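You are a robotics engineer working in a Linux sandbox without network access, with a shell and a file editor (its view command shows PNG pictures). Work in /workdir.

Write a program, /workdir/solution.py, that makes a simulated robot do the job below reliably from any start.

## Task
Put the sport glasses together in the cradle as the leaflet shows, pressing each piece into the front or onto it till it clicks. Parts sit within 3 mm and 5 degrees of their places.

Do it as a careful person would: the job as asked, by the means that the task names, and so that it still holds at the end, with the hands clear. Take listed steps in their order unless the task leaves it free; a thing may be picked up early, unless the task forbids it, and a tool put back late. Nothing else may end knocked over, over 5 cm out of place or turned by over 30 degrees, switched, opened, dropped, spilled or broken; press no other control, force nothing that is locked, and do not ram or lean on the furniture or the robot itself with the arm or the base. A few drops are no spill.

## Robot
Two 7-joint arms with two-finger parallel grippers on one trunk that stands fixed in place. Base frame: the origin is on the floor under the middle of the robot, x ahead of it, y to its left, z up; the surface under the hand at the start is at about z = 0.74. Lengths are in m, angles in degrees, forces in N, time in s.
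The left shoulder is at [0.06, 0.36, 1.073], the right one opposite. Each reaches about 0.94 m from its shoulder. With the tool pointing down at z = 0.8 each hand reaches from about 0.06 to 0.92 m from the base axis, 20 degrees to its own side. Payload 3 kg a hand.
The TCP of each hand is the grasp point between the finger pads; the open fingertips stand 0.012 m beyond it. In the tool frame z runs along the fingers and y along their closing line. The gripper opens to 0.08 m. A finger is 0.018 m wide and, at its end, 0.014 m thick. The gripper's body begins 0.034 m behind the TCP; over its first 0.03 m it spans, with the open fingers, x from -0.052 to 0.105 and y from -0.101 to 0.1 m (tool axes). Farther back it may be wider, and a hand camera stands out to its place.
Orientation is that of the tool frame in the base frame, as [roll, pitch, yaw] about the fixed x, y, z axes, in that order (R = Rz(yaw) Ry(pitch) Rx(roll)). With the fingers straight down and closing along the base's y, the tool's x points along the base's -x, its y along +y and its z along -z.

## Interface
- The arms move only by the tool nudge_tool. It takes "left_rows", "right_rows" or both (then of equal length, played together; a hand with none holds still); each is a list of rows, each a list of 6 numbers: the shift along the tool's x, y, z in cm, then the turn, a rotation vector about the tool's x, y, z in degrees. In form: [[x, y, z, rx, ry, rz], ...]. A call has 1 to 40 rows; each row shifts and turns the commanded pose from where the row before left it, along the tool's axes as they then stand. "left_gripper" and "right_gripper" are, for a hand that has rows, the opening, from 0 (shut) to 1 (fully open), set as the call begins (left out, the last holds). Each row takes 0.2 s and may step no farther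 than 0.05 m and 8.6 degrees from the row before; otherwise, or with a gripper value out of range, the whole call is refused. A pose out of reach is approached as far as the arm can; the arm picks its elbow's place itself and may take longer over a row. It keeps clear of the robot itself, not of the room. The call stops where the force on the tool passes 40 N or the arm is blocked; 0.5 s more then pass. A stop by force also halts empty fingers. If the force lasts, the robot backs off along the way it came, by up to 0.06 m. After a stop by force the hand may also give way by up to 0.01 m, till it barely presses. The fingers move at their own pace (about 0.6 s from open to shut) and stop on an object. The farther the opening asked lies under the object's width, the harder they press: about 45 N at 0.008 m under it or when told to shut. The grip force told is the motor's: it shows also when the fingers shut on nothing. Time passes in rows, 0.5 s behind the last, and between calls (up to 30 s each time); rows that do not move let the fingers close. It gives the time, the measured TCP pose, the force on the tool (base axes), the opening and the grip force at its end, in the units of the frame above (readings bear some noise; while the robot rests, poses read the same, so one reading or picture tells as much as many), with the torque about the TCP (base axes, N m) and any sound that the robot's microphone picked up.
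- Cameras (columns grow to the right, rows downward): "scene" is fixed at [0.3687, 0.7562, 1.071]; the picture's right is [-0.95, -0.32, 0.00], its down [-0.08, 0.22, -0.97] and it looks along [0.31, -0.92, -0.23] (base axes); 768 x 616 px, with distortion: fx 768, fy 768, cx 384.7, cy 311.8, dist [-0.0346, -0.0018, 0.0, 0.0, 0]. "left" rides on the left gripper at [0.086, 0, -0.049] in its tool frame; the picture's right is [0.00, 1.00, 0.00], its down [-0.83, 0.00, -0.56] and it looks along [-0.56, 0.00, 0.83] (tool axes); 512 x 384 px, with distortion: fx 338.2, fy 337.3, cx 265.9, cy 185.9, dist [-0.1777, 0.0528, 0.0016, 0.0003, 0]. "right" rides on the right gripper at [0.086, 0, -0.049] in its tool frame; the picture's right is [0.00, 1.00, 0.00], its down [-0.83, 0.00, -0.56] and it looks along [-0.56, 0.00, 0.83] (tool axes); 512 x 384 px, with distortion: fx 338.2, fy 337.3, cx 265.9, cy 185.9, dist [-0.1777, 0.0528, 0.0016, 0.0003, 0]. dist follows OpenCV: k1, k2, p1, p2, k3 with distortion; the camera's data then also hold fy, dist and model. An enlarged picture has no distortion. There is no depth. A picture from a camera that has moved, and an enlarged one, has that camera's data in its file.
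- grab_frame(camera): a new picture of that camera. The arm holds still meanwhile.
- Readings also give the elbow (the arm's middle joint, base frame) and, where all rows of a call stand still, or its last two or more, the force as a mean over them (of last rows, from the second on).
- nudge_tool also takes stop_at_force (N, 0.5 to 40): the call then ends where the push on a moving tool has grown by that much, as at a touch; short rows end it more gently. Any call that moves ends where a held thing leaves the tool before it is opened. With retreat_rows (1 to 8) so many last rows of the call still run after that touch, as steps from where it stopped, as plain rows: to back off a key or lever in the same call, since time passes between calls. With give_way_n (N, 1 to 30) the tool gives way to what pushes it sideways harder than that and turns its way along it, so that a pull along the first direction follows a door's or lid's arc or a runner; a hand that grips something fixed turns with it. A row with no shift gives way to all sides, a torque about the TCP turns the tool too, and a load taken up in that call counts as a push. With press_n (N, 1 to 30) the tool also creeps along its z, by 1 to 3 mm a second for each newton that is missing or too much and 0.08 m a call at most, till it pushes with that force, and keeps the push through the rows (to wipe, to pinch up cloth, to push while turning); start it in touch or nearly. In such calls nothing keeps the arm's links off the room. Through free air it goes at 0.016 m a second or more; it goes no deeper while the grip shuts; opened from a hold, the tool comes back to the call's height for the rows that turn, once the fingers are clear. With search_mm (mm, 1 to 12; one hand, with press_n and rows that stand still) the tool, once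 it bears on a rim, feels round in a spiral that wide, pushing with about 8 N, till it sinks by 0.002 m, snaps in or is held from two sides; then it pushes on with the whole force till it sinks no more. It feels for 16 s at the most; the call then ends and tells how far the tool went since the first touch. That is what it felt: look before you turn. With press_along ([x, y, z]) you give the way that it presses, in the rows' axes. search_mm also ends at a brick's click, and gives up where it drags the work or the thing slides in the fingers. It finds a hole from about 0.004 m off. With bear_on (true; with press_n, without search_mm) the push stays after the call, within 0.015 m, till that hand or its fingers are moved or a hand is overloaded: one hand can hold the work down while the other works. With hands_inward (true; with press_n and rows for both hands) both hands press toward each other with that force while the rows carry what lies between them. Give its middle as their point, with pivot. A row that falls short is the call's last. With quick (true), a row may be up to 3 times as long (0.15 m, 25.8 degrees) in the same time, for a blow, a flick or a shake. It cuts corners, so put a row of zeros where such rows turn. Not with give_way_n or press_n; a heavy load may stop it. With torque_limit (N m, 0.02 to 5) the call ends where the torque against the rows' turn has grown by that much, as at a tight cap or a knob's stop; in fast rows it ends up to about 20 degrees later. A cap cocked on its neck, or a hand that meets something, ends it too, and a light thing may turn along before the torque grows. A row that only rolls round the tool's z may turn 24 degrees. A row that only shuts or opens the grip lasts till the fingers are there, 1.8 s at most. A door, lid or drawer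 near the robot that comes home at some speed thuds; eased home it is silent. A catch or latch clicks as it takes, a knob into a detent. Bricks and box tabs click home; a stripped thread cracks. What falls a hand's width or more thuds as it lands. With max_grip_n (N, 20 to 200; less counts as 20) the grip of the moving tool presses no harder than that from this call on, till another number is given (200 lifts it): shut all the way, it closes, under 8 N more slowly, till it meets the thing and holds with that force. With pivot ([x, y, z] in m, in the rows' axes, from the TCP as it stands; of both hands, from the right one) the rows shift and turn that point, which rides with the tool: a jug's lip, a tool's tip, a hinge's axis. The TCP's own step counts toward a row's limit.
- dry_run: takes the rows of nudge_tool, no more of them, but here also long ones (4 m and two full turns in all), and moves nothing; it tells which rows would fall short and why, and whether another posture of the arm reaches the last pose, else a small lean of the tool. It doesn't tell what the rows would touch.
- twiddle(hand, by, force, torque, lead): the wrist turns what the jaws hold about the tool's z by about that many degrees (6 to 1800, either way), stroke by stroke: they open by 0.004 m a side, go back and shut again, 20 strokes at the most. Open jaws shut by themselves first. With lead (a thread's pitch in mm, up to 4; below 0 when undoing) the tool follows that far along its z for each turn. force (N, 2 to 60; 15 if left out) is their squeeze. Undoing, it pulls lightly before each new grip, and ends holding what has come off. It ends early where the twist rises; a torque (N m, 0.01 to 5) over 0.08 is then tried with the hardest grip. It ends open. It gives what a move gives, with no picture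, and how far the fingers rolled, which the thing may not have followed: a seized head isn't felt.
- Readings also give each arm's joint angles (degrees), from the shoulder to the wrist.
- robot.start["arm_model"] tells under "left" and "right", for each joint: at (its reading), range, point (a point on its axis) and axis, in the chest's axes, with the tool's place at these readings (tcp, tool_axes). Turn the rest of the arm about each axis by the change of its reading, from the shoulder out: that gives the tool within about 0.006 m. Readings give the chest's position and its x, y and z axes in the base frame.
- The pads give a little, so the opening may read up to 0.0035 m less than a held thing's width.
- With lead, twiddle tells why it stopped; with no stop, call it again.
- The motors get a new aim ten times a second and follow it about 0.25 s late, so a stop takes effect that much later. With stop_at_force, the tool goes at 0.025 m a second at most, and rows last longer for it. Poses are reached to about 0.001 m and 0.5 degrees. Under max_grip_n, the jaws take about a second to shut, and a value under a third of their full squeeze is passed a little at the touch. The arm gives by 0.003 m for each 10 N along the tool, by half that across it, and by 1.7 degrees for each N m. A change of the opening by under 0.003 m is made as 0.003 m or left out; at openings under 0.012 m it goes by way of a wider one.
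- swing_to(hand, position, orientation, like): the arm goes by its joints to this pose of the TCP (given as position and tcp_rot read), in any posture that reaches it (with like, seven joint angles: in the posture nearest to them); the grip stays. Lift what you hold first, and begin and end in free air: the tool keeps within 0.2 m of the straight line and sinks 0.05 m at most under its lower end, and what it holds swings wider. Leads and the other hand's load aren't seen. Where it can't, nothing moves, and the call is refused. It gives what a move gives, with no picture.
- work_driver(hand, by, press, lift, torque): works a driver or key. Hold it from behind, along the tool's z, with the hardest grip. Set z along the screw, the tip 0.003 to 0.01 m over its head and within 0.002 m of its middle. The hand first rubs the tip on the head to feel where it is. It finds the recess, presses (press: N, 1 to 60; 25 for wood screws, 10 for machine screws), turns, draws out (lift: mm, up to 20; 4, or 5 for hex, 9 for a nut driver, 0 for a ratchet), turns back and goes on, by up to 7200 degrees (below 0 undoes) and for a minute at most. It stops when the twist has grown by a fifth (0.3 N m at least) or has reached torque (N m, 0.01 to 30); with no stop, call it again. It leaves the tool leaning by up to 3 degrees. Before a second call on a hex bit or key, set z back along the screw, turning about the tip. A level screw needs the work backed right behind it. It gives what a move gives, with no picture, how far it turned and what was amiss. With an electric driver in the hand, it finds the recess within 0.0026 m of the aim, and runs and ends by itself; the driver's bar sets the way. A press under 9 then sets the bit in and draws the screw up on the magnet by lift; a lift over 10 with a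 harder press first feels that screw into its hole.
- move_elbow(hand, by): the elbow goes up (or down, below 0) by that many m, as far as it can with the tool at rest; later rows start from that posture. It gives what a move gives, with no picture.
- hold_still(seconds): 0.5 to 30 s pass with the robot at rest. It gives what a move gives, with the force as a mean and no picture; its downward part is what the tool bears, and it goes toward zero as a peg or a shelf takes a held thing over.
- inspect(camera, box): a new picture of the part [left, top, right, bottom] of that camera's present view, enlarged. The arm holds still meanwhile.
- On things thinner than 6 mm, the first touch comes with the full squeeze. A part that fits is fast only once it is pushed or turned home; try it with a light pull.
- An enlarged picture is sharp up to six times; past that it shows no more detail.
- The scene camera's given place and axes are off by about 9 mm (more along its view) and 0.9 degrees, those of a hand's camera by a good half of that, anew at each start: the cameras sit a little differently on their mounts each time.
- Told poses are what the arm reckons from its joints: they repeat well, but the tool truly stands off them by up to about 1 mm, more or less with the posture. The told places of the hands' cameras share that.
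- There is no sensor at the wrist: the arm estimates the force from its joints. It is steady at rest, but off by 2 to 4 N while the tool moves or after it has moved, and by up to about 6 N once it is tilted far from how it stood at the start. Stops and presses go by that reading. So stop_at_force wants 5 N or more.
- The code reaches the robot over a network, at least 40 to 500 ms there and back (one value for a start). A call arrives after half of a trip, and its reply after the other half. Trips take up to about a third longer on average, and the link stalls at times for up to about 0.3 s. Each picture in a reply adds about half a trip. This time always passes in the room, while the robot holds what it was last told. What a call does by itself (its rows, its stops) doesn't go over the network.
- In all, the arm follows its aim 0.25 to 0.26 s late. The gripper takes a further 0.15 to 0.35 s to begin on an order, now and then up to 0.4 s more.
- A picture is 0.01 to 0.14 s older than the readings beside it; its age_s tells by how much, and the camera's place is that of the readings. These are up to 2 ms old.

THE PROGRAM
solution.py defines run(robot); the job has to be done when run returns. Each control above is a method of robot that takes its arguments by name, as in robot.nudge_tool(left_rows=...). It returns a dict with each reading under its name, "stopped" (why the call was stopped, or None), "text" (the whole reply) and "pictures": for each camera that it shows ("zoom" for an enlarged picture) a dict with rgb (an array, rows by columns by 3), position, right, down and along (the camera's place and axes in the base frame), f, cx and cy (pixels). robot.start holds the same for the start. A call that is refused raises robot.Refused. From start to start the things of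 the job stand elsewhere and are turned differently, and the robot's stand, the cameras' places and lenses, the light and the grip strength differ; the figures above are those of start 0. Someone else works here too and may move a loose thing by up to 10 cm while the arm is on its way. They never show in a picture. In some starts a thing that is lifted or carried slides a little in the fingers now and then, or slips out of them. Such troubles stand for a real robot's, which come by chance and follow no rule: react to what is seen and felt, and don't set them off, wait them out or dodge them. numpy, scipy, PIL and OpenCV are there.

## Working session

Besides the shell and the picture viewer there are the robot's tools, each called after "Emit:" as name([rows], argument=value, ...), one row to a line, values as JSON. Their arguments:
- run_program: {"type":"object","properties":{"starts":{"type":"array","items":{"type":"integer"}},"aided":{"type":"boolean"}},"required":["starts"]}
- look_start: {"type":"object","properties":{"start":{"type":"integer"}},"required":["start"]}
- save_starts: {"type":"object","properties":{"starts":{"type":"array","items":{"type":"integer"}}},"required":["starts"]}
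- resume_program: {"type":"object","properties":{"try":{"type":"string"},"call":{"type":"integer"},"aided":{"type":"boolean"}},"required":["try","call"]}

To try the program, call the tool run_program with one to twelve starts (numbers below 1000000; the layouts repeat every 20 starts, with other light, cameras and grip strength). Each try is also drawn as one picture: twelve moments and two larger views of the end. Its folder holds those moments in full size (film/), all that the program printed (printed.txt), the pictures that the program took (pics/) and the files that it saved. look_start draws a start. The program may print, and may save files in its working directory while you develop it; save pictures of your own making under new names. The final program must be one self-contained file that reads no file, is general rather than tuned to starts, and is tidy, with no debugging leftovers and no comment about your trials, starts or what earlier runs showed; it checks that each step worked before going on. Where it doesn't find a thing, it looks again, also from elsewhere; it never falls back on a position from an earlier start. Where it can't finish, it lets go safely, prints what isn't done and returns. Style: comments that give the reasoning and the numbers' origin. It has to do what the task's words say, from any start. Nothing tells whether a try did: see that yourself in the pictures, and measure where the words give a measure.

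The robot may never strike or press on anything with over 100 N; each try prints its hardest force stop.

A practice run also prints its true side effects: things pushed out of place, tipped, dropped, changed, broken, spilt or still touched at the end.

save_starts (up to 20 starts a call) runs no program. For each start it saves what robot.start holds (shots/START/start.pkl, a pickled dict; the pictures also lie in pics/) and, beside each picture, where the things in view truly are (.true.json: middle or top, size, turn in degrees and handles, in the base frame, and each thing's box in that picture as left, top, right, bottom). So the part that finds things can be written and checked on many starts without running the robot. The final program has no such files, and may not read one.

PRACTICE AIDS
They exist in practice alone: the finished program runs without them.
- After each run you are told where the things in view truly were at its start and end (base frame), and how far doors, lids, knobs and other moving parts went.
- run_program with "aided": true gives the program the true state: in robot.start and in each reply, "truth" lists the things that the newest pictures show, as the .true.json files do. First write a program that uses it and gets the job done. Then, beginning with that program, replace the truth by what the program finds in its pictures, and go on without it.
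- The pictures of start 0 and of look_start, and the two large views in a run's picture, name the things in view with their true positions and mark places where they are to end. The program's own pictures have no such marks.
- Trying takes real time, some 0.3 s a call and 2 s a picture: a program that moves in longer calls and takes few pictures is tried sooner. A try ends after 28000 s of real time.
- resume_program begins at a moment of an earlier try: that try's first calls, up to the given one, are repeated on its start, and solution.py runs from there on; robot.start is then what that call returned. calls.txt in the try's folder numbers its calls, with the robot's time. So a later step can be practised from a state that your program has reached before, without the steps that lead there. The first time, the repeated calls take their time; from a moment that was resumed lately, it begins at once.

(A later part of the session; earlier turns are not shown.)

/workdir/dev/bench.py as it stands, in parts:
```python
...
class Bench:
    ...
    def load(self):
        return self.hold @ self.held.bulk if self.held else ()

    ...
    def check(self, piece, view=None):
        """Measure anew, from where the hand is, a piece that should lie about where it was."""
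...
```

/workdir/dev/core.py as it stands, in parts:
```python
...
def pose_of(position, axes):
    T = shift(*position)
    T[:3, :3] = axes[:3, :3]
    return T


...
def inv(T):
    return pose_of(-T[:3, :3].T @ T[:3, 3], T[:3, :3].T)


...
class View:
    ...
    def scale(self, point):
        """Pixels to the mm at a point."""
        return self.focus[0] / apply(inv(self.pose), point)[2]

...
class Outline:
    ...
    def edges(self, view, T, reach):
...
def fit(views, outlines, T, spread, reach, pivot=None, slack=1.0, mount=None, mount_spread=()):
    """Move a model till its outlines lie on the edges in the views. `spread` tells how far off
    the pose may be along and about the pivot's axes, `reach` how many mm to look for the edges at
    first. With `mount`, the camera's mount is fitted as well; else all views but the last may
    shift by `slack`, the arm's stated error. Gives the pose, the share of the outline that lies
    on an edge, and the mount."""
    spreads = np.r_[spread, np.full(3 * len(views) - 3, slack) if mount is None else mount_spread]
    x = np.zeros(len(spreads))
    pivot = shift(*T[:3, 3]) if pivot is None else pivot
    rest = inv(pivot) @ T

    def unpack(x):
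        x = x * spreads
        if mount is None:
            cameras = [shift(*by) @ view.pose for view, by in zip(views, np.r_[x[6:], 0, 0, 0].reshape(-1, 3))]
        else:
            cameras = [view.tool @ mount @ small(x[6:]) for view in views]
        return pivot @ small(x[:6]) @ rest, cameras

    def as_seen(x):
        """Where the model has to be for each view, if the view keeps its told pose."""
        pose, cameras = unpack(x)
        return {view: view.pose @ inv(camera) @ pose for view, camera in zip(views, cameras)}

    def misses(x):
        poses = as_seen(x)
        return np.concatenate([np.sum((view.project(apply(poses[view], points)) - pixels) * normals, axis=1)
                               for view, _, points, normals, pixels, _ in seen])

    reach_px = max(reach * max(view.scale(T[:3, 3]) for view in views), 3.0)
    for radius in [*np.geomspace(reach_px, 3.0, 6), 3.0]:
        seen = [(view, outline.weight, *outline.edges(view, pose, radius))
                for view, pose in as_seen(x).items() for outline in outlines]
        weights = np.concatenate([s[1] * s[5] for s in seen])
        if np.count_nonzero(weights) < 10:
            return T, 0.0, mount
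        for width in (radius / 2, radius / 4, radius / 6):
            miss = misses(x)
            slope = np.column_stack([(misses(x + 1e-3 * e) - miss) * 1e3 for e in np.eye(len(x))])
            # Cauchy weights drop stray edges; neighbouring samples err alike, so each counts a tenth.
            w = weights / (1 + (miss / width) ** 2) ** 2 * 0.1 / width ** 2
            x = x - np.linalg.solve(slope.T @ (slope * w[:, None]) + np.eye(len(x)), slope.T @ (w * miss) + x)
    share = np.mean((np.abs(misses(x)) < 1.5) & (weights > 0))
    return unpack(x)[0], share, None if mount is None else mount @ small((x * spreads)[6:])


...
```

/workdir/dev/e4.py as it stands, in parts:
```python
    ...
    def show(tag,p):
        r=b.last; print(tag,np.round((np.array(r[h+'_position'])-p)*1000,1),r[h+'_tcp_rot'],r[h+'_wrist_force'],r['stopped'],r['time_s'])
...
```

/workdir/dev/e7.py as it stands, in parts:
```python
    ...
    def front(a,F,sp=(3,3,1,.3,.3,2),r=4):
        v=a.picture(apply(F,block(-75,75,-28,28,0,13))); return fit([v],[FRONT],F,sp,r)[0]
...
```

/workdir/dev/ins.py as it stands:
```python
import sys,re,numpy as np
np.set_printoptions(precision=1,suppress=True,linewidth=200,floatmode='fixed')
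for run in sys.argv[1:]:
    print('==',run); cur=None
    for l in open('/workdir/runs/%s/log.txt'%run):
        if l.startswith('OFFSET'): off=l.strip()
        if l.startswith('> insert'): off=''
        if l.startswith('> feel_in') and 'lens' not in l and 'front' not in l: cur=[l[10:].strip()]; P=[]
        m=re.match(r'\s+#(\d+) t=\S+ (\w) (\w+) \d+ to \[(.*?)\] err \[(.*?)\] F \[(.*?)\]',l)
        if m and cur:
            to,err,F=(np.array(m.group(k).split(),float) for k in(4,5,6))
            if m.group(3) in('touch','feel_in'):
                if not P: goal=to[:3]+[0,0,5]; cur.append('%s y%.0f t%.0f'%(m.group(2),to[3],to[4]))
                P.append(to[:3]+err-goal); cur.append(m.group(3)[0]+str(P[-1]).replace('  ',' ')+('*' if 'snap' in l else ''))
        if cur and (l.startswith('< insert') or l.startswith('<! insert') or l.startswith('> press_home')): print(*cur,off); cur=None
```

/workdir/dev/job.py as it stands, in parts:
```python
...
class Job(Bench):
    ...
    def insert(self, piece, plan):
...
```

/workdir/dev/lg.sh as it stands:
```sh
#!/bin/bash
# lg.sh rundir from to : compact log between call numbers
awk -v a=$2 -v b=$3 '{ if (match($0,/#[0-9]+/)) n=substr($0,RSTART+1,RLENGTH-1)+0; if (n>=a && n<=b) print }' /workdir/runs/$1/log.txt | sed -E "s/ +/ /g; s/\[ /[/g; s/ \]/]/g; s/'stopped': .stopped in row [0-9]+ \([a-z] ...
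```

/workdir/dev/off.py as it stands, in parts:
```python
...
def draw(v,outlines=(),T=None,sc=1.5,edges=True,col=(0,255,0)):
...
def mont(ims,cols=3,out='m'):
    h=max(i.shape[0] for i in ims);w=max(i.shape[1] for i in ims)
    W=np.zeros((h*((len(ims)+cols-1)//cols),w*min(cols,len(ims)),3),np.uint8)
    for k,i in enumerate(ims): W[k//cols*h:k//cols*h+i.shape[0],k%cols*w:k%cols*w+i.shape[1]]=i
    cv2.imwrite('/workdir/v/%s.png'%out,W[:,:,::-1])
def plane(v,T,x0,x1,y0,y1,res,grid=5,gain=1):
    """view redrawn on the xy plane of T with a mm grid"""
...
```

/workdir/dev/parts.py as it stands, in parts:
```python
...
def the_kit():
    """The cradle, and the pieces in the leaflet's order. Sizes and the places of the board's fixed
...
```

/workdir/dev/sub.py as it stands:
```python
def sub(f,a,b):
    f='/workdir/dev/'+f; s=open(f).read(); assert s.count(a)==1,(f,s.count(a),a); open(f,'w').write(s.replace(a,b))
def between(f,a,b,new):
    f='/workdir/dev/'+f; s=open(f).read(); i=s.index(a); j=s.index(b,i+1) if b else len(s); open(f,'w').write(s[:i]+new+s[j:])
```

View /workdir/v/a.png

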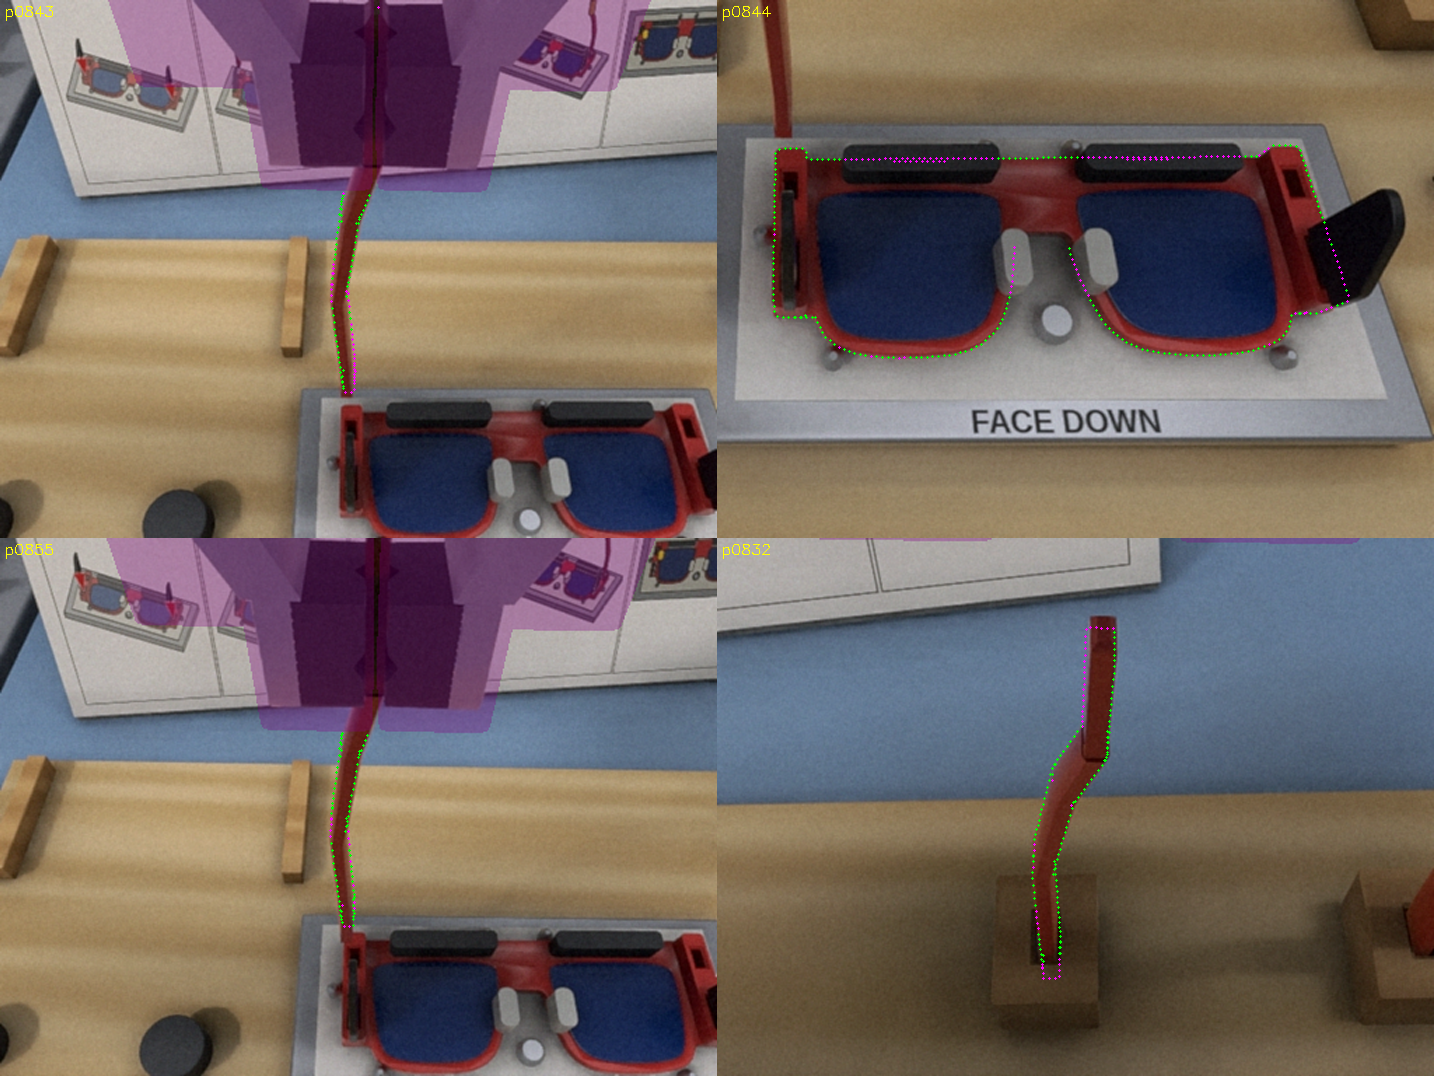

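View /workdir/v/m.png

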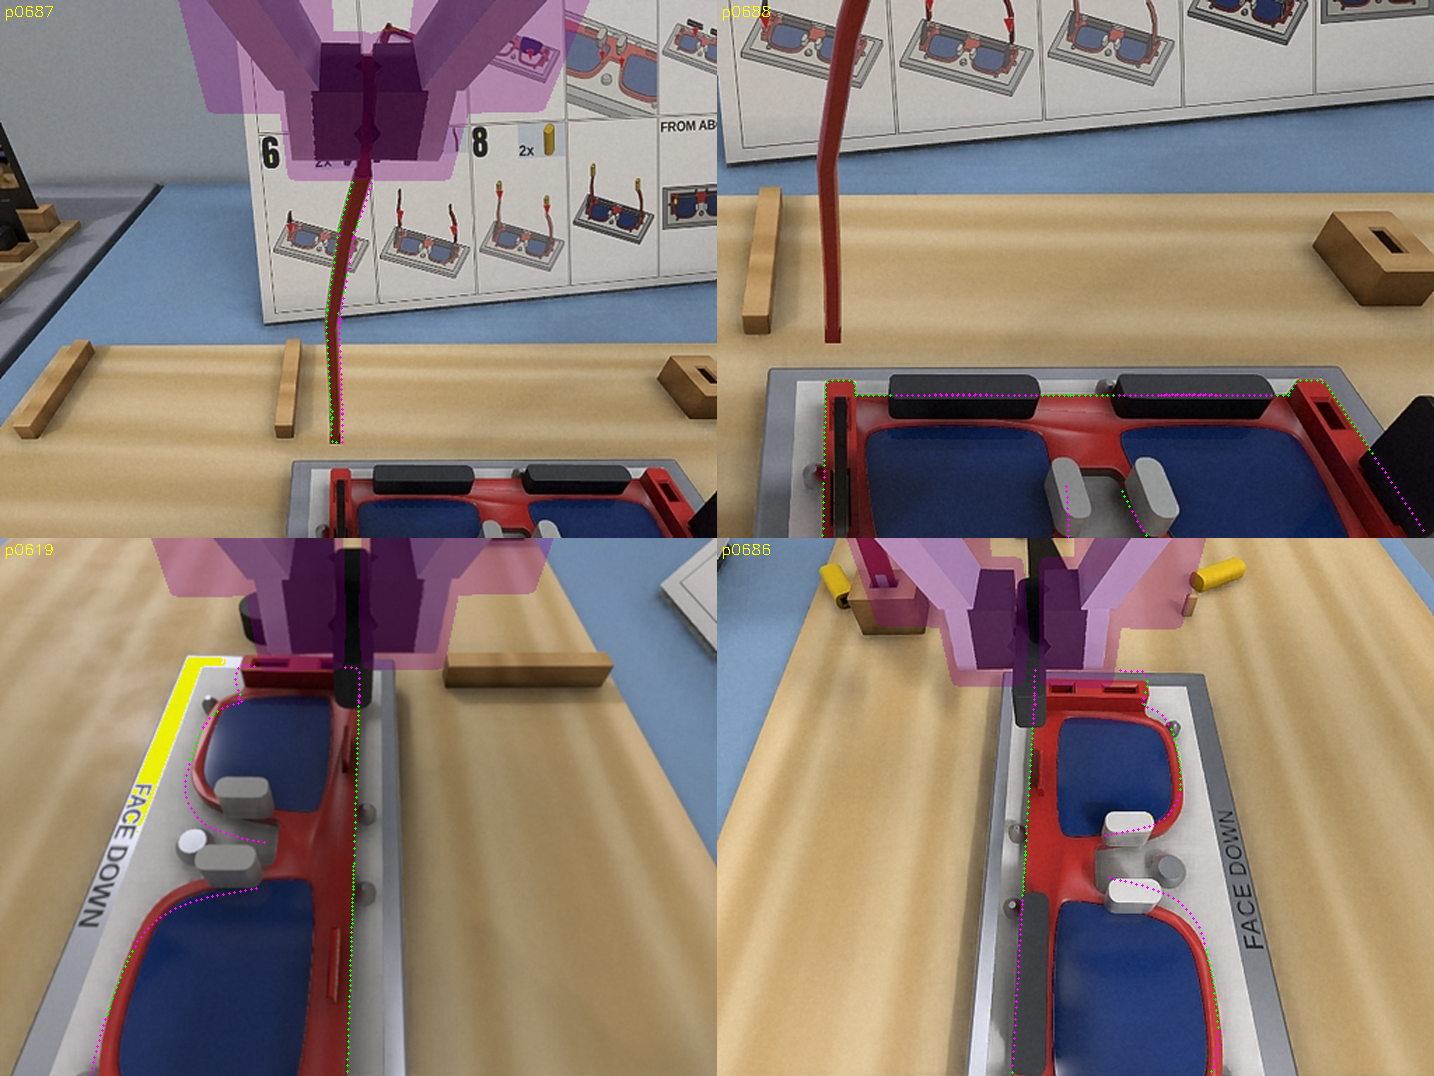

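```bash
cd /workdir
dev/lg.sh 018_start9 150 172 170 | grep -v "dry"; dev/lg.sh 018_start18 160 290 150 | grep -E "jaws 4|^<|^>|PLAN|fit check "| head -50;  dev/lg.sh 018_start18 700 718 170 | grep -E "fit|^<|touch"
```

```text
> pick lens #150
 #152 l move 16 to [-400 -250 450 0 0 0.] err [0.7 -0.7 0.3] F [0.1 0.1 0.7] w 14.0 0.1 
 #154 r move 1 to [400.01 -250.01 449.77 0 0.02 0.01] err [-0.2 0.5 -0.4] F [-1.4 0.7 -0.6] w 79.8 0.0 
 #155 r go 3 to [399.97 -249.91 449.69 -0.02 0.05 0.03] err [-0.2 0.4 -0.3] F [-1.4 0.7 -0.6] w 52.7 0.0 
 #156 r move 20 to [-242.03 -16.3 72.54 90 -10 0.] err [0.4 1 -0.4] F [-1.5 0.2 0.2] w 52.7 0.0 
> check lens #156
 pic p0157 right check
 fit check p0157 by [-0.45 3.84 0 0 0 0.66] share 0.61
 fit check p0157 by [-0.43 3.86 0 0 0 0.74] share 0.61
 fit check p0157 by [-0.44 3.85 0 0 0 0.74] share 0.61
< check True [-227.95 -12.46 15 0 0 0.66] TRUE-est [0.7 -0.8 0.6] tilt 0 yaw -0
< pick False [-227.95 -12.46 15 0 0 0.66] 
> pick lens #158
 #160 r move 3 to [-242.48 -12.63 72.54 90.66 -10 0.] err [0.1 0.7 -0.2] F [-1.1 -0.2 0.6] w 52.7 0.1 
> check lens #160
 pic p0161 right check
 fit check p0161 by [0.49 -0.08 0 0 0 -0.01] share 0.61
 fit check p0161 by [0.5 -0.06 0 0 0 0.1] share 0.62
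 fit check p0161 by [0.52 -0.05 0 0 0 0.14] share 0.62
< check True [-227.46 -12.52 15 0 0 0.77] TRUE-est [0.2 -0.8 0.6] tilt 0 yaw -0
 #162 r move 3 to [-241.98 -12.71 51.54 90.77 -10 0.] err [0.1 0.5 -0.9] F [-1.7 -0.6 2.5] w 52.7 0.0 
 #163 r move 3 to [-242.05 -13.08 40.23 90.6 -10.02 -0.01] err [0.2 0.1 -0.9] F [-1.5 0.2 1.1] w 52.7 0.0 
 #164 r move 3 to [-242.15 -12.82 32.22 90.57 -10.01 -0.01] err [0.1 -0.7 -1.2] F [-1.1 0.9 1.4] w 52.7 0.0 
 #165 r touch 5 to [-242.1 -12.2 28.54 90.55 -10 -0.] err [0.2 -0.2 -0.4] F [-1.7 0.5 1.5] w 52.7 0.1 f5.0 
 #166 r jaws 4 to [-242.1 -12.2 28.54 90.55 -10 -0.] err [0.1 0.2 -0.2] F [-2.4 0.2 1.3] w 0.0 0.2 {'max_grip_n': 20} 
 #167 r jaws 1 to [-242.1 -12.2 28.54 90.55 -10 -0.] err [0.1 0.1 -0.2] F [-2.5 0.1 1.2] w 0.0 0.1 
 #168 r jaws 4 to [-242.1 -12.2 28.54 90.55 -10 -0.] err [0.1 0.1 -0.2] F [-2.4 0.1 1.3] w 53.0 0.0 
 #169 r jaws 1 to [-242.1 -12.2 28.54 90.55 -10 -0.] err [0.1 0.1 -0.2] F [-2.4 0 1.2] w 53.0 0.0 
<! pick Trouble('the jaws missed the lens')
> recover #169
 #170 r recover 3 to [-242.1 -12.2 28.54 90.55 -10 -0.] err [0.1 0.2 -0.2] F [-2.4 0.1 1.3] w 53.0 0.1 
 #171 r recover 4 to [-242.1 -12.2 63.54 90.55 -10 -0.] err [0.2 0.8 -0.8] F [-1.4 0.2 -0.2] w 53.0 0.1 
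< recover None 
> measure lens #171
 #162 r jaws 4 to [-241.78 -17.95 27.3 90.92 -10 0.01] err [-0.3 0 0.5] F [-1.4 -2 -2.5] w 0.0 0.2 {'max_grip_n': 20} 
 #164 r jaws 4 to [-241.78 -17.95 27.3 90.92 -10 0.01] err [-0.3 0 0.5] F [-1.3 -1.9 -2.4] w 53.4 0.0 
<! pick Trouble('the jaws missed the lens')
> recover #165
< recover None 
> measure lens #167
< measure False [-227.57 -17.95 15 0 0 0.93] TRUE-est [45 10.5 -14.7] tilt 0 yaw 63
> survey #171
< survey None 
> measure lens #183
< measure True [-183.03 -7.86 -0.73 0 0 62.17] TRUE-est [-0.2 -0.3 1.2] tilt 0 yaw 64
PLAN #197 lens l [-185 -8 12 -76 0 0.] -> [78 -156 12 -73 0 0.] G [-1.7 1.8 11.5] w None 69.0 False dry 1 17.5s
> pick lens #198
> check lens #202
 fit check p0203 by [-0.08 0.19 0 0 0 0.82] share 0.54
 fit check p0203 by [-0.08 0.19 0 0 0 0.79] share 0.54
 fit check p0203 by [-0.09 0.18 0 0 0 0.76] share 0.51
< check True [-183.12 -7.68 1 0 0 62.96] TRUE-est [-0.1 -0.5 -0.6] tilt 0 yaw 64
 #209 l jaws 4 to [-185.5 -8.43 11.72 -74.76 0.11 0.05] err [0 0 0.] F [-0.1 1.8 2.3] w 56.2 15.9 {'max_grip_n': 20} 
< pick True [-183.12 -7.68 1 0 0 62.96] 
> put_down lens #212
 #218 l jaws 4 to [77.51 -155.64 12.24 -72.86 0.25 0.17] err [0.3 -0.1 -0.] F [-0.9 0.5 0.7] w 62.4 0.2 
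< put_down None [80.01 -154.98 1 0 0 65.17] 
> measure lens #221
< measure True [80.3 -156.18 0.72 0 0 64.03] TRUE-est [7.9 15.1 0.2] tilt 0 yaw 66
PLAN #233 lens l [79 -158 12 -26 0 0.] -> [78 -156 12 -71 0 0.] G [-2 0 11.5] w 41.0 53.0 False dry 1 5.9s
> pick lens #234
> check lens #238
 fit check p0239 by [0 0 0 0 0 0.] share 0.00
 fit check p0239 by [0 0 0 0 0 0.] share 0.00
 fit check p0239 by [0 0 0 0 0 0.] share 0.00
< check False [80.3 -156.18 1 0 0 64.03] TRUE-est [27.7 55.8 -0.] tilt 0 yaw 66
<! pick Trouble('the lens is not where it was')
> recover #239
< recover None 
> measure lens #240
< measure False [80.3 -156.18 1 0 0 64.03] TRUE-est [27.7 55.8 -0.] tilt 0 yaw 66
> survey #244
< survey None 
> measure lens #256
< measure True [107.39 -99.7 1.07 0 0 64.9] TRUE-est [0.6 -0.6 -0.1] tilt 0 yaw 66
PLAN #268 lens l [101 -112 14 -25 15 0.] -> [-52 1 33 -91 15 0.] G [-14 0 13.3] w 41.0 53.0 True dry 1 1.9s
> pick lens #269
> check lens #273
 fit check p0274 by [0.25 -0.56 0 0 0 0.21] share 0.83
 fit check p0274 by [0.63 0.27 0 0 0 -0.16] share 0.71
 fit check p0274 by [0.63 0.27 0 0 0 -0.14] share 0.72
< check True [107.64 -100.26 1.07 0 0 65.11] TRUE-est [0.4 -0.1 -0.1] tilt 0 yaw 66
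 #280 l jaws 4 to [102.18 -112.86 14.16 -24.88 15.08 0.] err [0 0 0.] F [-0.4 -1.3 1.3] w 39.4 15.9 {'max_grip_n': 20} 
< pick True [107.64 -100.26 1.07 0 0 65.11] 
< insert None [39.51 27.39 24.46 0.33 0.03 -0.64] 
< handle None [39.51 27.39 24.46 0.33 0.03 -0.64] 
 fit check p0706 by [-1.13 0.57 0 0.81 -0.07 -0.17] share 0.89
 fit check p0706 by [-1.14 0.56 0 0.81 -0.05 -0.24] share 0.89
 fit check p0706 by [-1.13 0.53 0 0.77 -0.07 -0.26] share 0.89
< check True [141.37 16.07 2.2 0.81 -0.07 -0.17] TRUE-est [1.3 -0.3 -0.2] tilt 0 yaw 0
 #710 r touch 6 to [141.34 16.36 34.35 0.03 4.19 0.05] err [0 0.8 -0.2] F [-1.4 -1.3 -3.8] w 14.4 0.0 f5.0 
< pick True [141.37 16.07 2.2 0.81 -0.07 -0.17] 
 fit check_hold p0717 by [-0.92 0.02 0.06 0.03 0.61 -0.79] share 0.95
< check_hold None [141.37 16.07 2.2 0.81 -0.07 -0.17] TRUE-est [0.8 -0.2 -5.3] tilt 2 yaw 0
 fit check p0718 by [1.9 0.72 0 0 0 0.52] share 0.33
 fit check p0718 by [4.94 0.71 0 0 0 0.59] share 0.68
 fit check p0718 by [4.94 0.71 0 0 0 0.58] share 0.68
< check True [5.03 4.18 14 0 0 0.35] TRUE-est [1 -0.4 -0.7] tilt 0 yaw 0
```

```bash
cd /workdir; ls runs/018_start2/film; python3 -c "
import cv2,numpy as np
a=cv2.imread('runs/018_start2/film.png')[600:]
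cv2.imwrite('v/m.png',cv2.resize(a,None,fx=1.2,fy=1.2,interpolation=cv2.INTER_CUBIC))"; python3 - <<'E'
import pickle,glob
seen=None
for f in sorted(glob.glob('/workdir/runs/018_start2/p0*.pkl')):
    for t in pickle.load(open(f,'rb'))['truth'] or []:
        if 'cradle' in t['name'] and (t['centre'],t['yaw'])!=seen: seen=(t['centre'],t['yaw']); print(f[-8:-4],seen, list(t) if f.endswith('3.pkl') else '')
E
```

```text
00_0s.png
01_42s.png
02_66s.png
03_112s.png
04_170s.png
05_218s.png
06_307s.png
07_380s.png
08_527s.png
09_730s.png
10_811s.png
11_922s.png
0003 ([0.672, 0.024, 0.759], -97.0) ['name', 'centre', 'size', 'yaw', 'tilt', 'foot_top_z']
0342 ([0.673, 0.024, 0.759], -97.0) 
0447 ([0.669, 0.033, 0.759], -99.0) 
```

View /workdir/v/m.png

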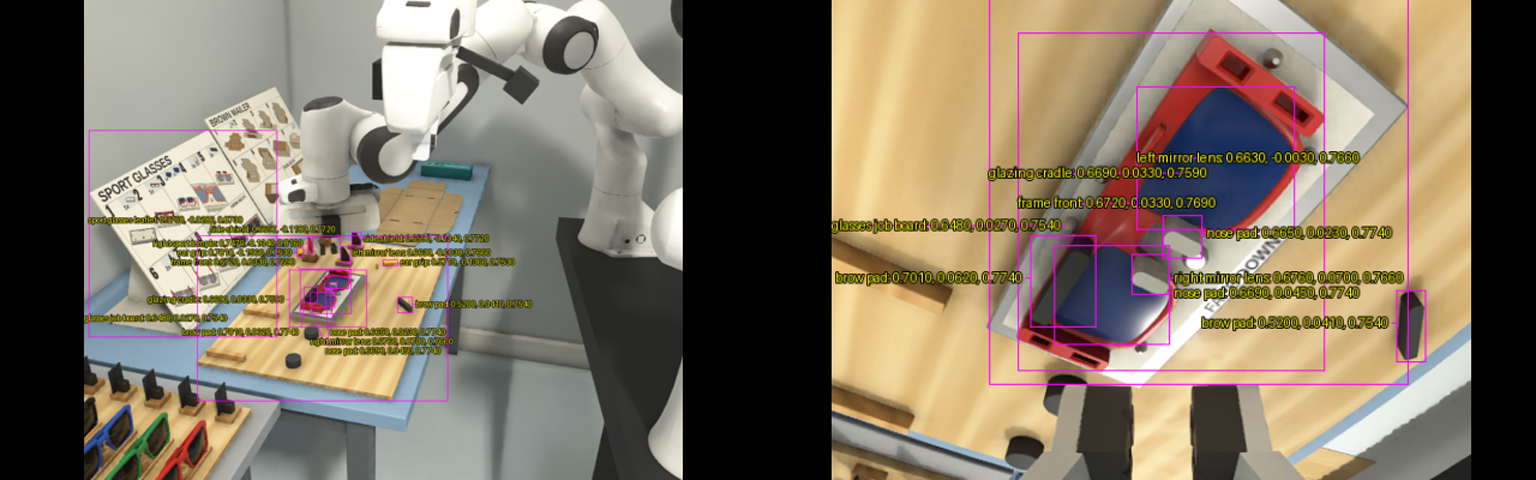

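```bash
cd /workdir/dev; python3 - <<'E'
from sub import *
sub('core.py','''    share = np.mean((np.abs(misses(x)) < 1.5) & (weights > 0))
''','''    normals = np.concatenate([s[3] for s in seen])
    met = normals[(np.abs(misses(x)) < 1.5) & (weights > 0)]
    share = np.trace(np.linalg.solve(normals.T @ normals + np.eye(2), met.T @ met)) / 2
''')
sub('core.py','''Gives the pose, the share of the outline that lies
    on an edge, and the mount."""''','''Gives the pose, the share of the outline that lies
    on an edge (short ends count as much as long sides), and the mount."""''')
E
cat > reshare.py <<'E'
# recompute the share of all logged fits with the present code
from off import *
import collections
R=collections.defaultdict(list)
for run in sys.argv[1:]:
    r='/workdir/runs/'+run; F=pickle.load(open(r+'/fits.pkl','rb')); cr,P=the_kit(); P=P+[cr]; best={}
    for f in F:
        if f[2] is not None and f[1] in('measure','check','check_hold'):
            k=(f[0][-1],f[1])
            if k not in best or f[4]>best[k][4]: best[k]=f
    for f in best.values():
        V=[load(r,int(n[1:])) for n in f[0]]; p=P[f[2]]
        T,s,_=fit(V,p.outlines,f[3],(.3,.3,0,0,0,.3),.3 if len(V)==1 else 2)
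        R[f[1],p.name].append((f[4],s,run[-2:].strip('t')+':'+f[0][-1][2:]))
for k,v in sorted(R.items()):
    v.sort(key=lambda a:a[1]); print(*k,len(v),'med %.2f->%.2f |'%tuple(np.median([a[:2] for a in v],0)),*('%.2f->%.2f(%s)'%a for a in v[:4]))
E
OMP_NUM_THREADS=1 python3 reshare.py 018_start{2,9,13,1,18}
```

```text
check brow pad 20 med 0.92->0.83 | 0.51->0.50(1:550) 0.51->0.50(1:485) 0.62->0.54(18:578) 0.82->0.65(18:643)
check cradle 5 med 0.98->0.86 | 0.98->0.80(2:144) 0.89->0.81(1:180) 0.98->0.86(18:136) 0.98->0.89(9:136)
check ear grip 6 med 0.87->0.86 | 0.83->0.70(18:921) 0.88->0.76(18:830) 0.89->0.84(13:757) 0.86->0.87(18:886)
check front 50 med 0.90->0.70 | 0.40->0.24(2:691) 0.41->0.25(2:686) 0.53->0.36(2:619) 0.44->0.46(1:694)
check lens 18 med 0.63->0.61 | 0.00->0.00(18:239) 0.05->0.05(18:312) 0.52->0.52(9:191) 0.54->0.54(18:203)
check nose pad 25 med 0.86->0.80 | 0.57->0.53(1:379) 0.57->0.56(1:269) 0.60->0.58(1:273) 0.63->0.59(13:286)
check side shield 6 med 0.86->0.86 | 0.85->0.59(1:613) 0.86->0.69(1:643) 0.81->0.85(13:727) 0.86->0.87(13:698)
check temple 9 med 0.71->0.59 | 0.65->0.46(1:676) 0.89->0.57(13:946) 0.73->0.58(18:763) 0.71->0.58(13:832)
check_hold brow pad 9 med 0.86->0.77 | 0.67->0.67(2:618) 0.67->0.68(13:578) 0.71->0.71(2:690) 0.89->0.76(1:597)
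check_hold ear grip 3 med 0.83->0.72 | 0.51->0.41(18:933) 0.83->0.72(18:842) 0.83->0.74(18:857)
check_hold front 5 med 0.95->0.90 | 0.92->0.89(9:135) 0.95->0.89(13:193) 0.95->0.90(2:143) 0.98->0.91(18:135)
check_hold lens 10 med 0.79->0.75 | 0.57->0.63(1:210) 0.78->0.67(9:241) 0.75->0.70(13:226) 0.74->0.72(2:213)
check_hold nose pad 9 med 0.87->0.64 | 0.58->0.50(13:371) 0.77->0.50(18:417) 0.87->0.58(2:427) 1.00->0.64(13:475)
check_hold side shield 6 med 0.93->0.62 | 0.89->0.46(18:746) 0.95->0.49(18:717) 0.92->0.61(13:709) 0.59->0.64(1:654)
check_hold temple 6 med 0.64->0.55 | 0.58->0.46(1:693) 0.65->0.47(18:778) 0.57->0.52(1:687) 0.63->0.57(13:843)
measure brow pad 29 med 0.97->0.96 | 0.49->0.45(13:113) 0.47->0.46(13:117) 0.93->0.81(18:572) 0.85->0.85(13:108)
measure ear grip 13 med 0.94->0.90 | 0.74->0.63(1:150) 0.77->0.74(9:104) 0.82->0.81(18:116) 0.97->0.83(9:116)
measure front 2 med 0.24->0.24 | 0.20->0.18(1:719) 0.29->0.30(2:715)
measure lens 5 med 0.85->0.78 | 0.71->0.71(18:233) 0.85->0.75(18:197) 0.80->0.78(18:268) 0.88->0.86(18:325)
measure nose pad 46 med 0.84->0.71 | 0.00->0.00(1:056) 0.00->0.00(1:088) 0.06->0.04(9:367) 0.12->0.12(9:395)
measure temple 6 med 0.50->0.48 | 0.50->0.44(13:913) 0.48->0.46(13:971) 0.48->0.47(13:909) 0.49->0.48(13:905)
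```

```bash
cd /workdir/dev; cat > show.py <<'E'
# show.py scale cols run:n ... : pictures with the best fitted model (run like 18_2)
from off import *
cr,P=the_kit(); P=P+[cr]; ims=[]
for a in sys.argv[3:]:
    if ':' in a: r,a=a.split(':'); r='/workdir/runs/%03d_start%s'%(int(r.split('_')[0]),r.split('_')[1]); F=pickle.load(open(r+'/fits.pkl','rb'))
    v=load(r,int(a)); C=[f for f in F if v.name==f[0][-1] and f[2] is not None]
    if C: f=max(C,key=lambda f:f[4]); ims.append(draw(v,P[f[2]].outlines,f[3],sc=float(sys.argv[1])))
    else: ims.append(draw(v,sc=float(sys.argv[1])))
mont(ims,int(sys.argv[2]))
E
python3 show.py 1 3 18_1:550 613 379 18_18:933 717 417 18_9:191 18_13:371 475
```

```text
(no output)
```

View /workdir/v/m.png

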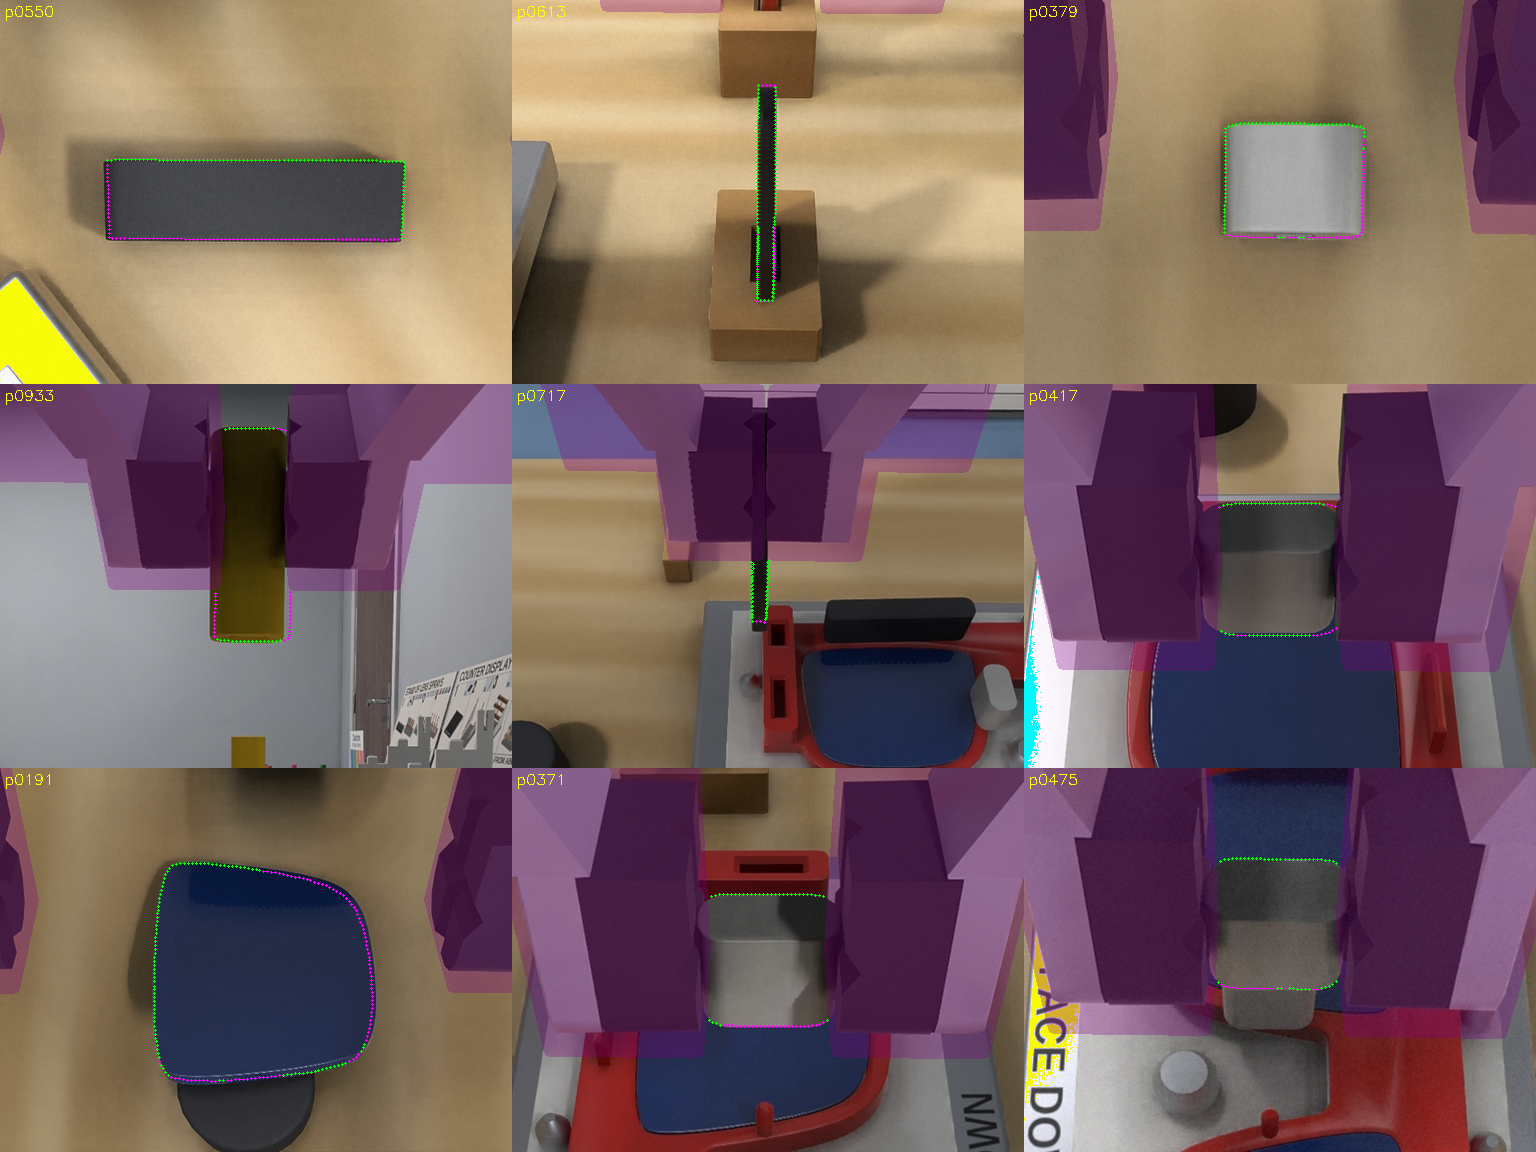

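```bash
cd /workdir/dev; sed -n 38,60p off.py; cat > /tmp/f.py <<'E'
import sys; sys.path.insert(0,'/workdir/dev')
from off import *
ims=[]
for run,n in (('018_start13',371),('018_start13',475),('018_start18',417),('018_start18',521),('018_start2',323),('018_start2',427)):
    v=load('/workdir/runs/'+run,n); v.hidden[:]=0; v.rgb=255*(v.rgb/255)**.6
    T=v.tool@pose_of((9,0,0),np.array([[0,0,1],[1,0,0],[0,-1,0.]]))
    ims.append(plane(v,T,-25,25,-16,10,10)); print(v.d['side'],v.d['width'])
mont(ims,3)
E
python3 /tmp/f.py
```

```text
    """view redrawn on the xy plane of T with a mm grid"""
    x=np.arange(x0,x1,1/res);y=np.arange(y1,y0,-1/res)
    P=apply(T,np.stack([*np.meshgrid(x,y),np.zeros((len(y),len(x)))],-1))
    im=np.clip(sample(v.rgb,v.project(P))*gain,0,255).astype(np.uint8).copy()
    for g in np.arange(np.ceil(x0/grid)*grid,x1,grid):
        c=int(round((g-x0)*res)); im[::4,min(c,len(x)-1)]=(0,255,255); cv2.putText(im,'%g'%g,(c+1,10),0,0.35,(255,255,255),1)
    for g in np.arange(np.floor(y1/grid)*grid,y0,-grid):
        c=int(round((y1-g)*res)); im[min(c,len(y)-1),::4]=(0,255,255); cv2.putText(im,'%g'%g,(1,c-1),0,0.35,(255,255,255),1)
    return im
def shape_fit(groups,make,p0,sp,reach=(12,8,5,3,3),pose_sp=(3,3,.01,.01,.01,2),view_sp=0.1):
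    """groups: [(views,T)], make(p)->outlines. fits shape params p + pose per group (+small per-view shift)"""
    p0=np.array(p0,float); sp=np.ones(len(p0))*sp; n=len(p0); nv=sum(len(g[0]) for g in groups)
    S=np.r_[sp,np.concatenate([g[2] if len(g)>2 else pose_sp for g in groups]),np.ones(3*nv)*view_sp]; x=np.zeros(len(S))
    def un(x):
        y=x*S; out=[];k=n+6*len(groups)
        for i,g in enumerate(groups):
            for v in g[0]: out.append((v,shift(*y[k:k+3])@g[1]@small(y[n+6*i:n+6*i+6]))); k+=3
        return p0+y[:n],out
    def sd(poly,q):
        a=poly;b=np.roll(poly,-1,0);d=b-a;L=np.linalg.norm(d,axis=1);m=L>1e-4;a,d,L=a[m],d[m],L[m]
        nn=np.c_[d[:,1],-d[:,0]]/L[:,None]; nn*=np.sign(((a-poly.mean(0))*nn).sum(1))[:,None]
        return ((q[:,None]-a)*nn).sum(-1).max(1)
    for r in reach:
left 13.899999999999999
right 13.899999999999999
right 14.0
left 14.0
right 14.0
left 14.0
```

View /workdir/v/m.png

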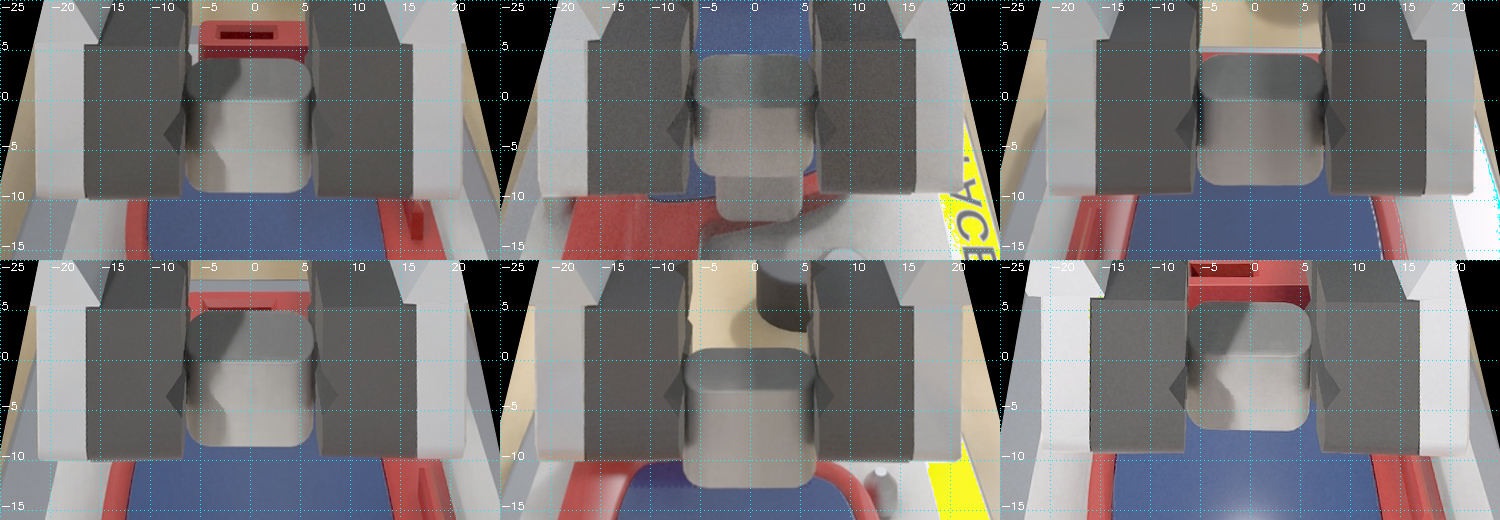

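```bash
cd /workdir/dev; python3 - <<'E'
from sub import *
between('core.py','    reach_px = max(reach','    return unpack(x)[0], share','''    scale = max(view.scale(T[:3, 3]) for view in views)
    fine = max(1.5, 0.3 * scale)        # what the pictures and the models are good for, in pixels
    for radius in [*np.geomspace(max(reach * scale, 2 * fine), 2 * fine, 5), 2 * fine]:
        seen = [(view, outline.weight, *outline.edges(view, pose, radius))
                for view, pose in as_seen(x).items() for outline in outlines]
        weights = np.concatenate([s[1] * s[5] for s in seen])
        if np.count_nonzero(weights) < 10:
            return T, 0.0, mount
        for width in np.maximum(radius / np.array([2, 4, 6]), fine):
            miss = misses(x)
            slope = np.column_stack([(misses(x + 1e-3 * e) - miss) * 1e3 for e in np.eye(len(x))])
            # Cauchy weights drop stray edges; neighbouring samples err alike, so each counts less than one.
            w = weights / (1 + (miss / width) ** 2) ** 2 * 0.5 / width ** 2
            x = x - np.linalg.solve(slope.T @ (slope * w[:, None]) + np.eye(len(x)), slope.T @ (w * miss) + x)
    met = (1.5 - np.abs(misses(x)) / fine).clip(0, 1) * (weights > 0)
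    normals = np.concatenate([s[3] for s in seen])
    # A few samples at the end of a long thing tell as much as the many along its sides.
    rare = np.sum(normals @ np.linalg.inv(normals.T @ normals + np.eye(2)) * normals, axis=1)
    share = np.average(met, weights=rare + rare.mean())
''')
sub('core.py',' (short ends count as much as long sides)','')
E
grep -n "def between" -A3 sub.py; sed -n '/    scale = max/,/return unpack/p' core.py | tail -4; OMP_NUM_THREADS=1 python3 reshare.py 018_start{2,9,13,1,18}
```

```text
3:def between(f,a,b,new):
4-    f='/workdir/dev/'+f; s=open(f).read(); i=s.index(a); j=s.index(b,i+1) if b else len(s); open(f,'w').write(s[:i]+new+s[j:])
    # A few samples at the end of a long thing tell as much as the many along its sides.
    rare = np.sum(normals @ np.linalg.inv(normals.T @ normals + np.eye(2)) * normals, axis=1)
    share = np.average(met, weights=rare + rare.mean())
    return unpack(x)[0], share, None if mount is None else mount @ small((x * spreads)[6:])
check brow pad 20 med 0.92->0.97 | 0.51->0.71(1:550) 0.51->0.78(1:485) 0.78->0.80(1:521) 0.89->0.83(1:444)
check cradle 5 med 0.98->0.82 | 0.98->0.74(2:144) 0.89->0.78(1:180) 0.98->0.82(18:136) 0.98->0.87(9:136)
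check ear grip 6 med 0.87->0.86 | 0.83->0.67(18:921) 0.88->0.80(18:830) 0.86->0.85(18:886) 0.86->0.86(18:881)
check front 50 med 0.90->0.70 | 0.40->0.31(2:691) 0.41->0.31(2:686) 0.53->0.44(2:619) 0.44->0.44(1:694)
check lens 18 med 0.63->0.63 | 0.00->0.00(18:239) 0.05->0.07(18:312) 0.52->0.52(9:191) 0.54->0.53(18:203)
check nose pad 25 med 0.86->0.99 | 0.76->0.77(2:312) 0.57->0.80(1:379) 1.00->0.83(2:380) 0.98->0.84(2:274)
check side shield 6 med 0.86->0.85 | 0.85->0.76(1:613) 0.86->0.81(1:643) 0.81->0.83(13:727) 0.86->0.87(13:698)
check temple 9 med 0.71->0.62 | 0.65->0.55(1:676) 0.71->0.61(1:672) 0.73->0.62(18:763) 0.71->0.62(13:832)
check_hold brow pad 9 med 0.86->0.85 | 0.89->0.81(1:597) 0.67->0.83(2:618) 0.86->0.84(1:532) 0.67->0.84(13:578)
check_hold ear grip 3 med 0.83->0.88 | 0.51->0.78(18:933) 0.83->0.88(18:842) 0.83->0.90(18:857)
check_hold front 5 med 0.95->0.93 | 0.92->0.90(9:135) 0.95->0.93(13:193) 0.95->0.93(2:143) 0.98->0.94(18:135)
check_hold lens 10 med 0.79->0.82 | 0.57->0.65(1:210) 0.78->0.71(9:241) 0.71->0.79(9:202) 0.75->0.81(13:226)
check_hold nose pad 9 med 0.87->0.92 | 0.79->0.78(1:320) 0.77->0.82(18:417) 0.87->0.85(9:314) 0.98->0.91(2:323)
check_hold side shield 6 med 0.93->0.74 | 0.59->0.59(1:654) 0.89->0.71(18:746) 0.93->0.73(13:738) 0.95->0.74(18:717)
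check_hold temple 6 med 0.64->0.66 | 0.65->0.53(18:778) 0.63->0.59(13:843) 0.58->0.65(1:693) 0.57->0.66(1:687)
measure brow pad 29 med 0.97->0.99 | 0.47->0.48(13:117) 0.49->0.51(13:113) 0.85->0.88(13:108) 0.90->0.89(9:080)
measure ear grip 13 med 0.94->0.96 | 0.74->0.71(1:150) 0.77->0.79(9:104) 0.82->0.90(18:116) 0.91->0.90(2:124)
measure front 2 med 0.24->0.25 | 0.20->0.19(1:719) 0.29->0.32(2:715)
measure lens 5 med 0.85->0.80 | 0.71->0.70(18:233) 0.85->0.78(18:197) 0.80->0.80(18:268) 0.88->0.87(18:325)
measure nose pad 46 med 0.84->0.89 | 0.00->0.00(1:056) 0.00->0.00(1:088) 0.06->0.07(9:367) 0.12->0.14(9:639)
measure temple 6 med 0.50->0.51 | 0.50->0.46(13:913) 0.48->0.47(13:909) 0.49->0.50(13:905) 0.48->0.51(13:971)
```

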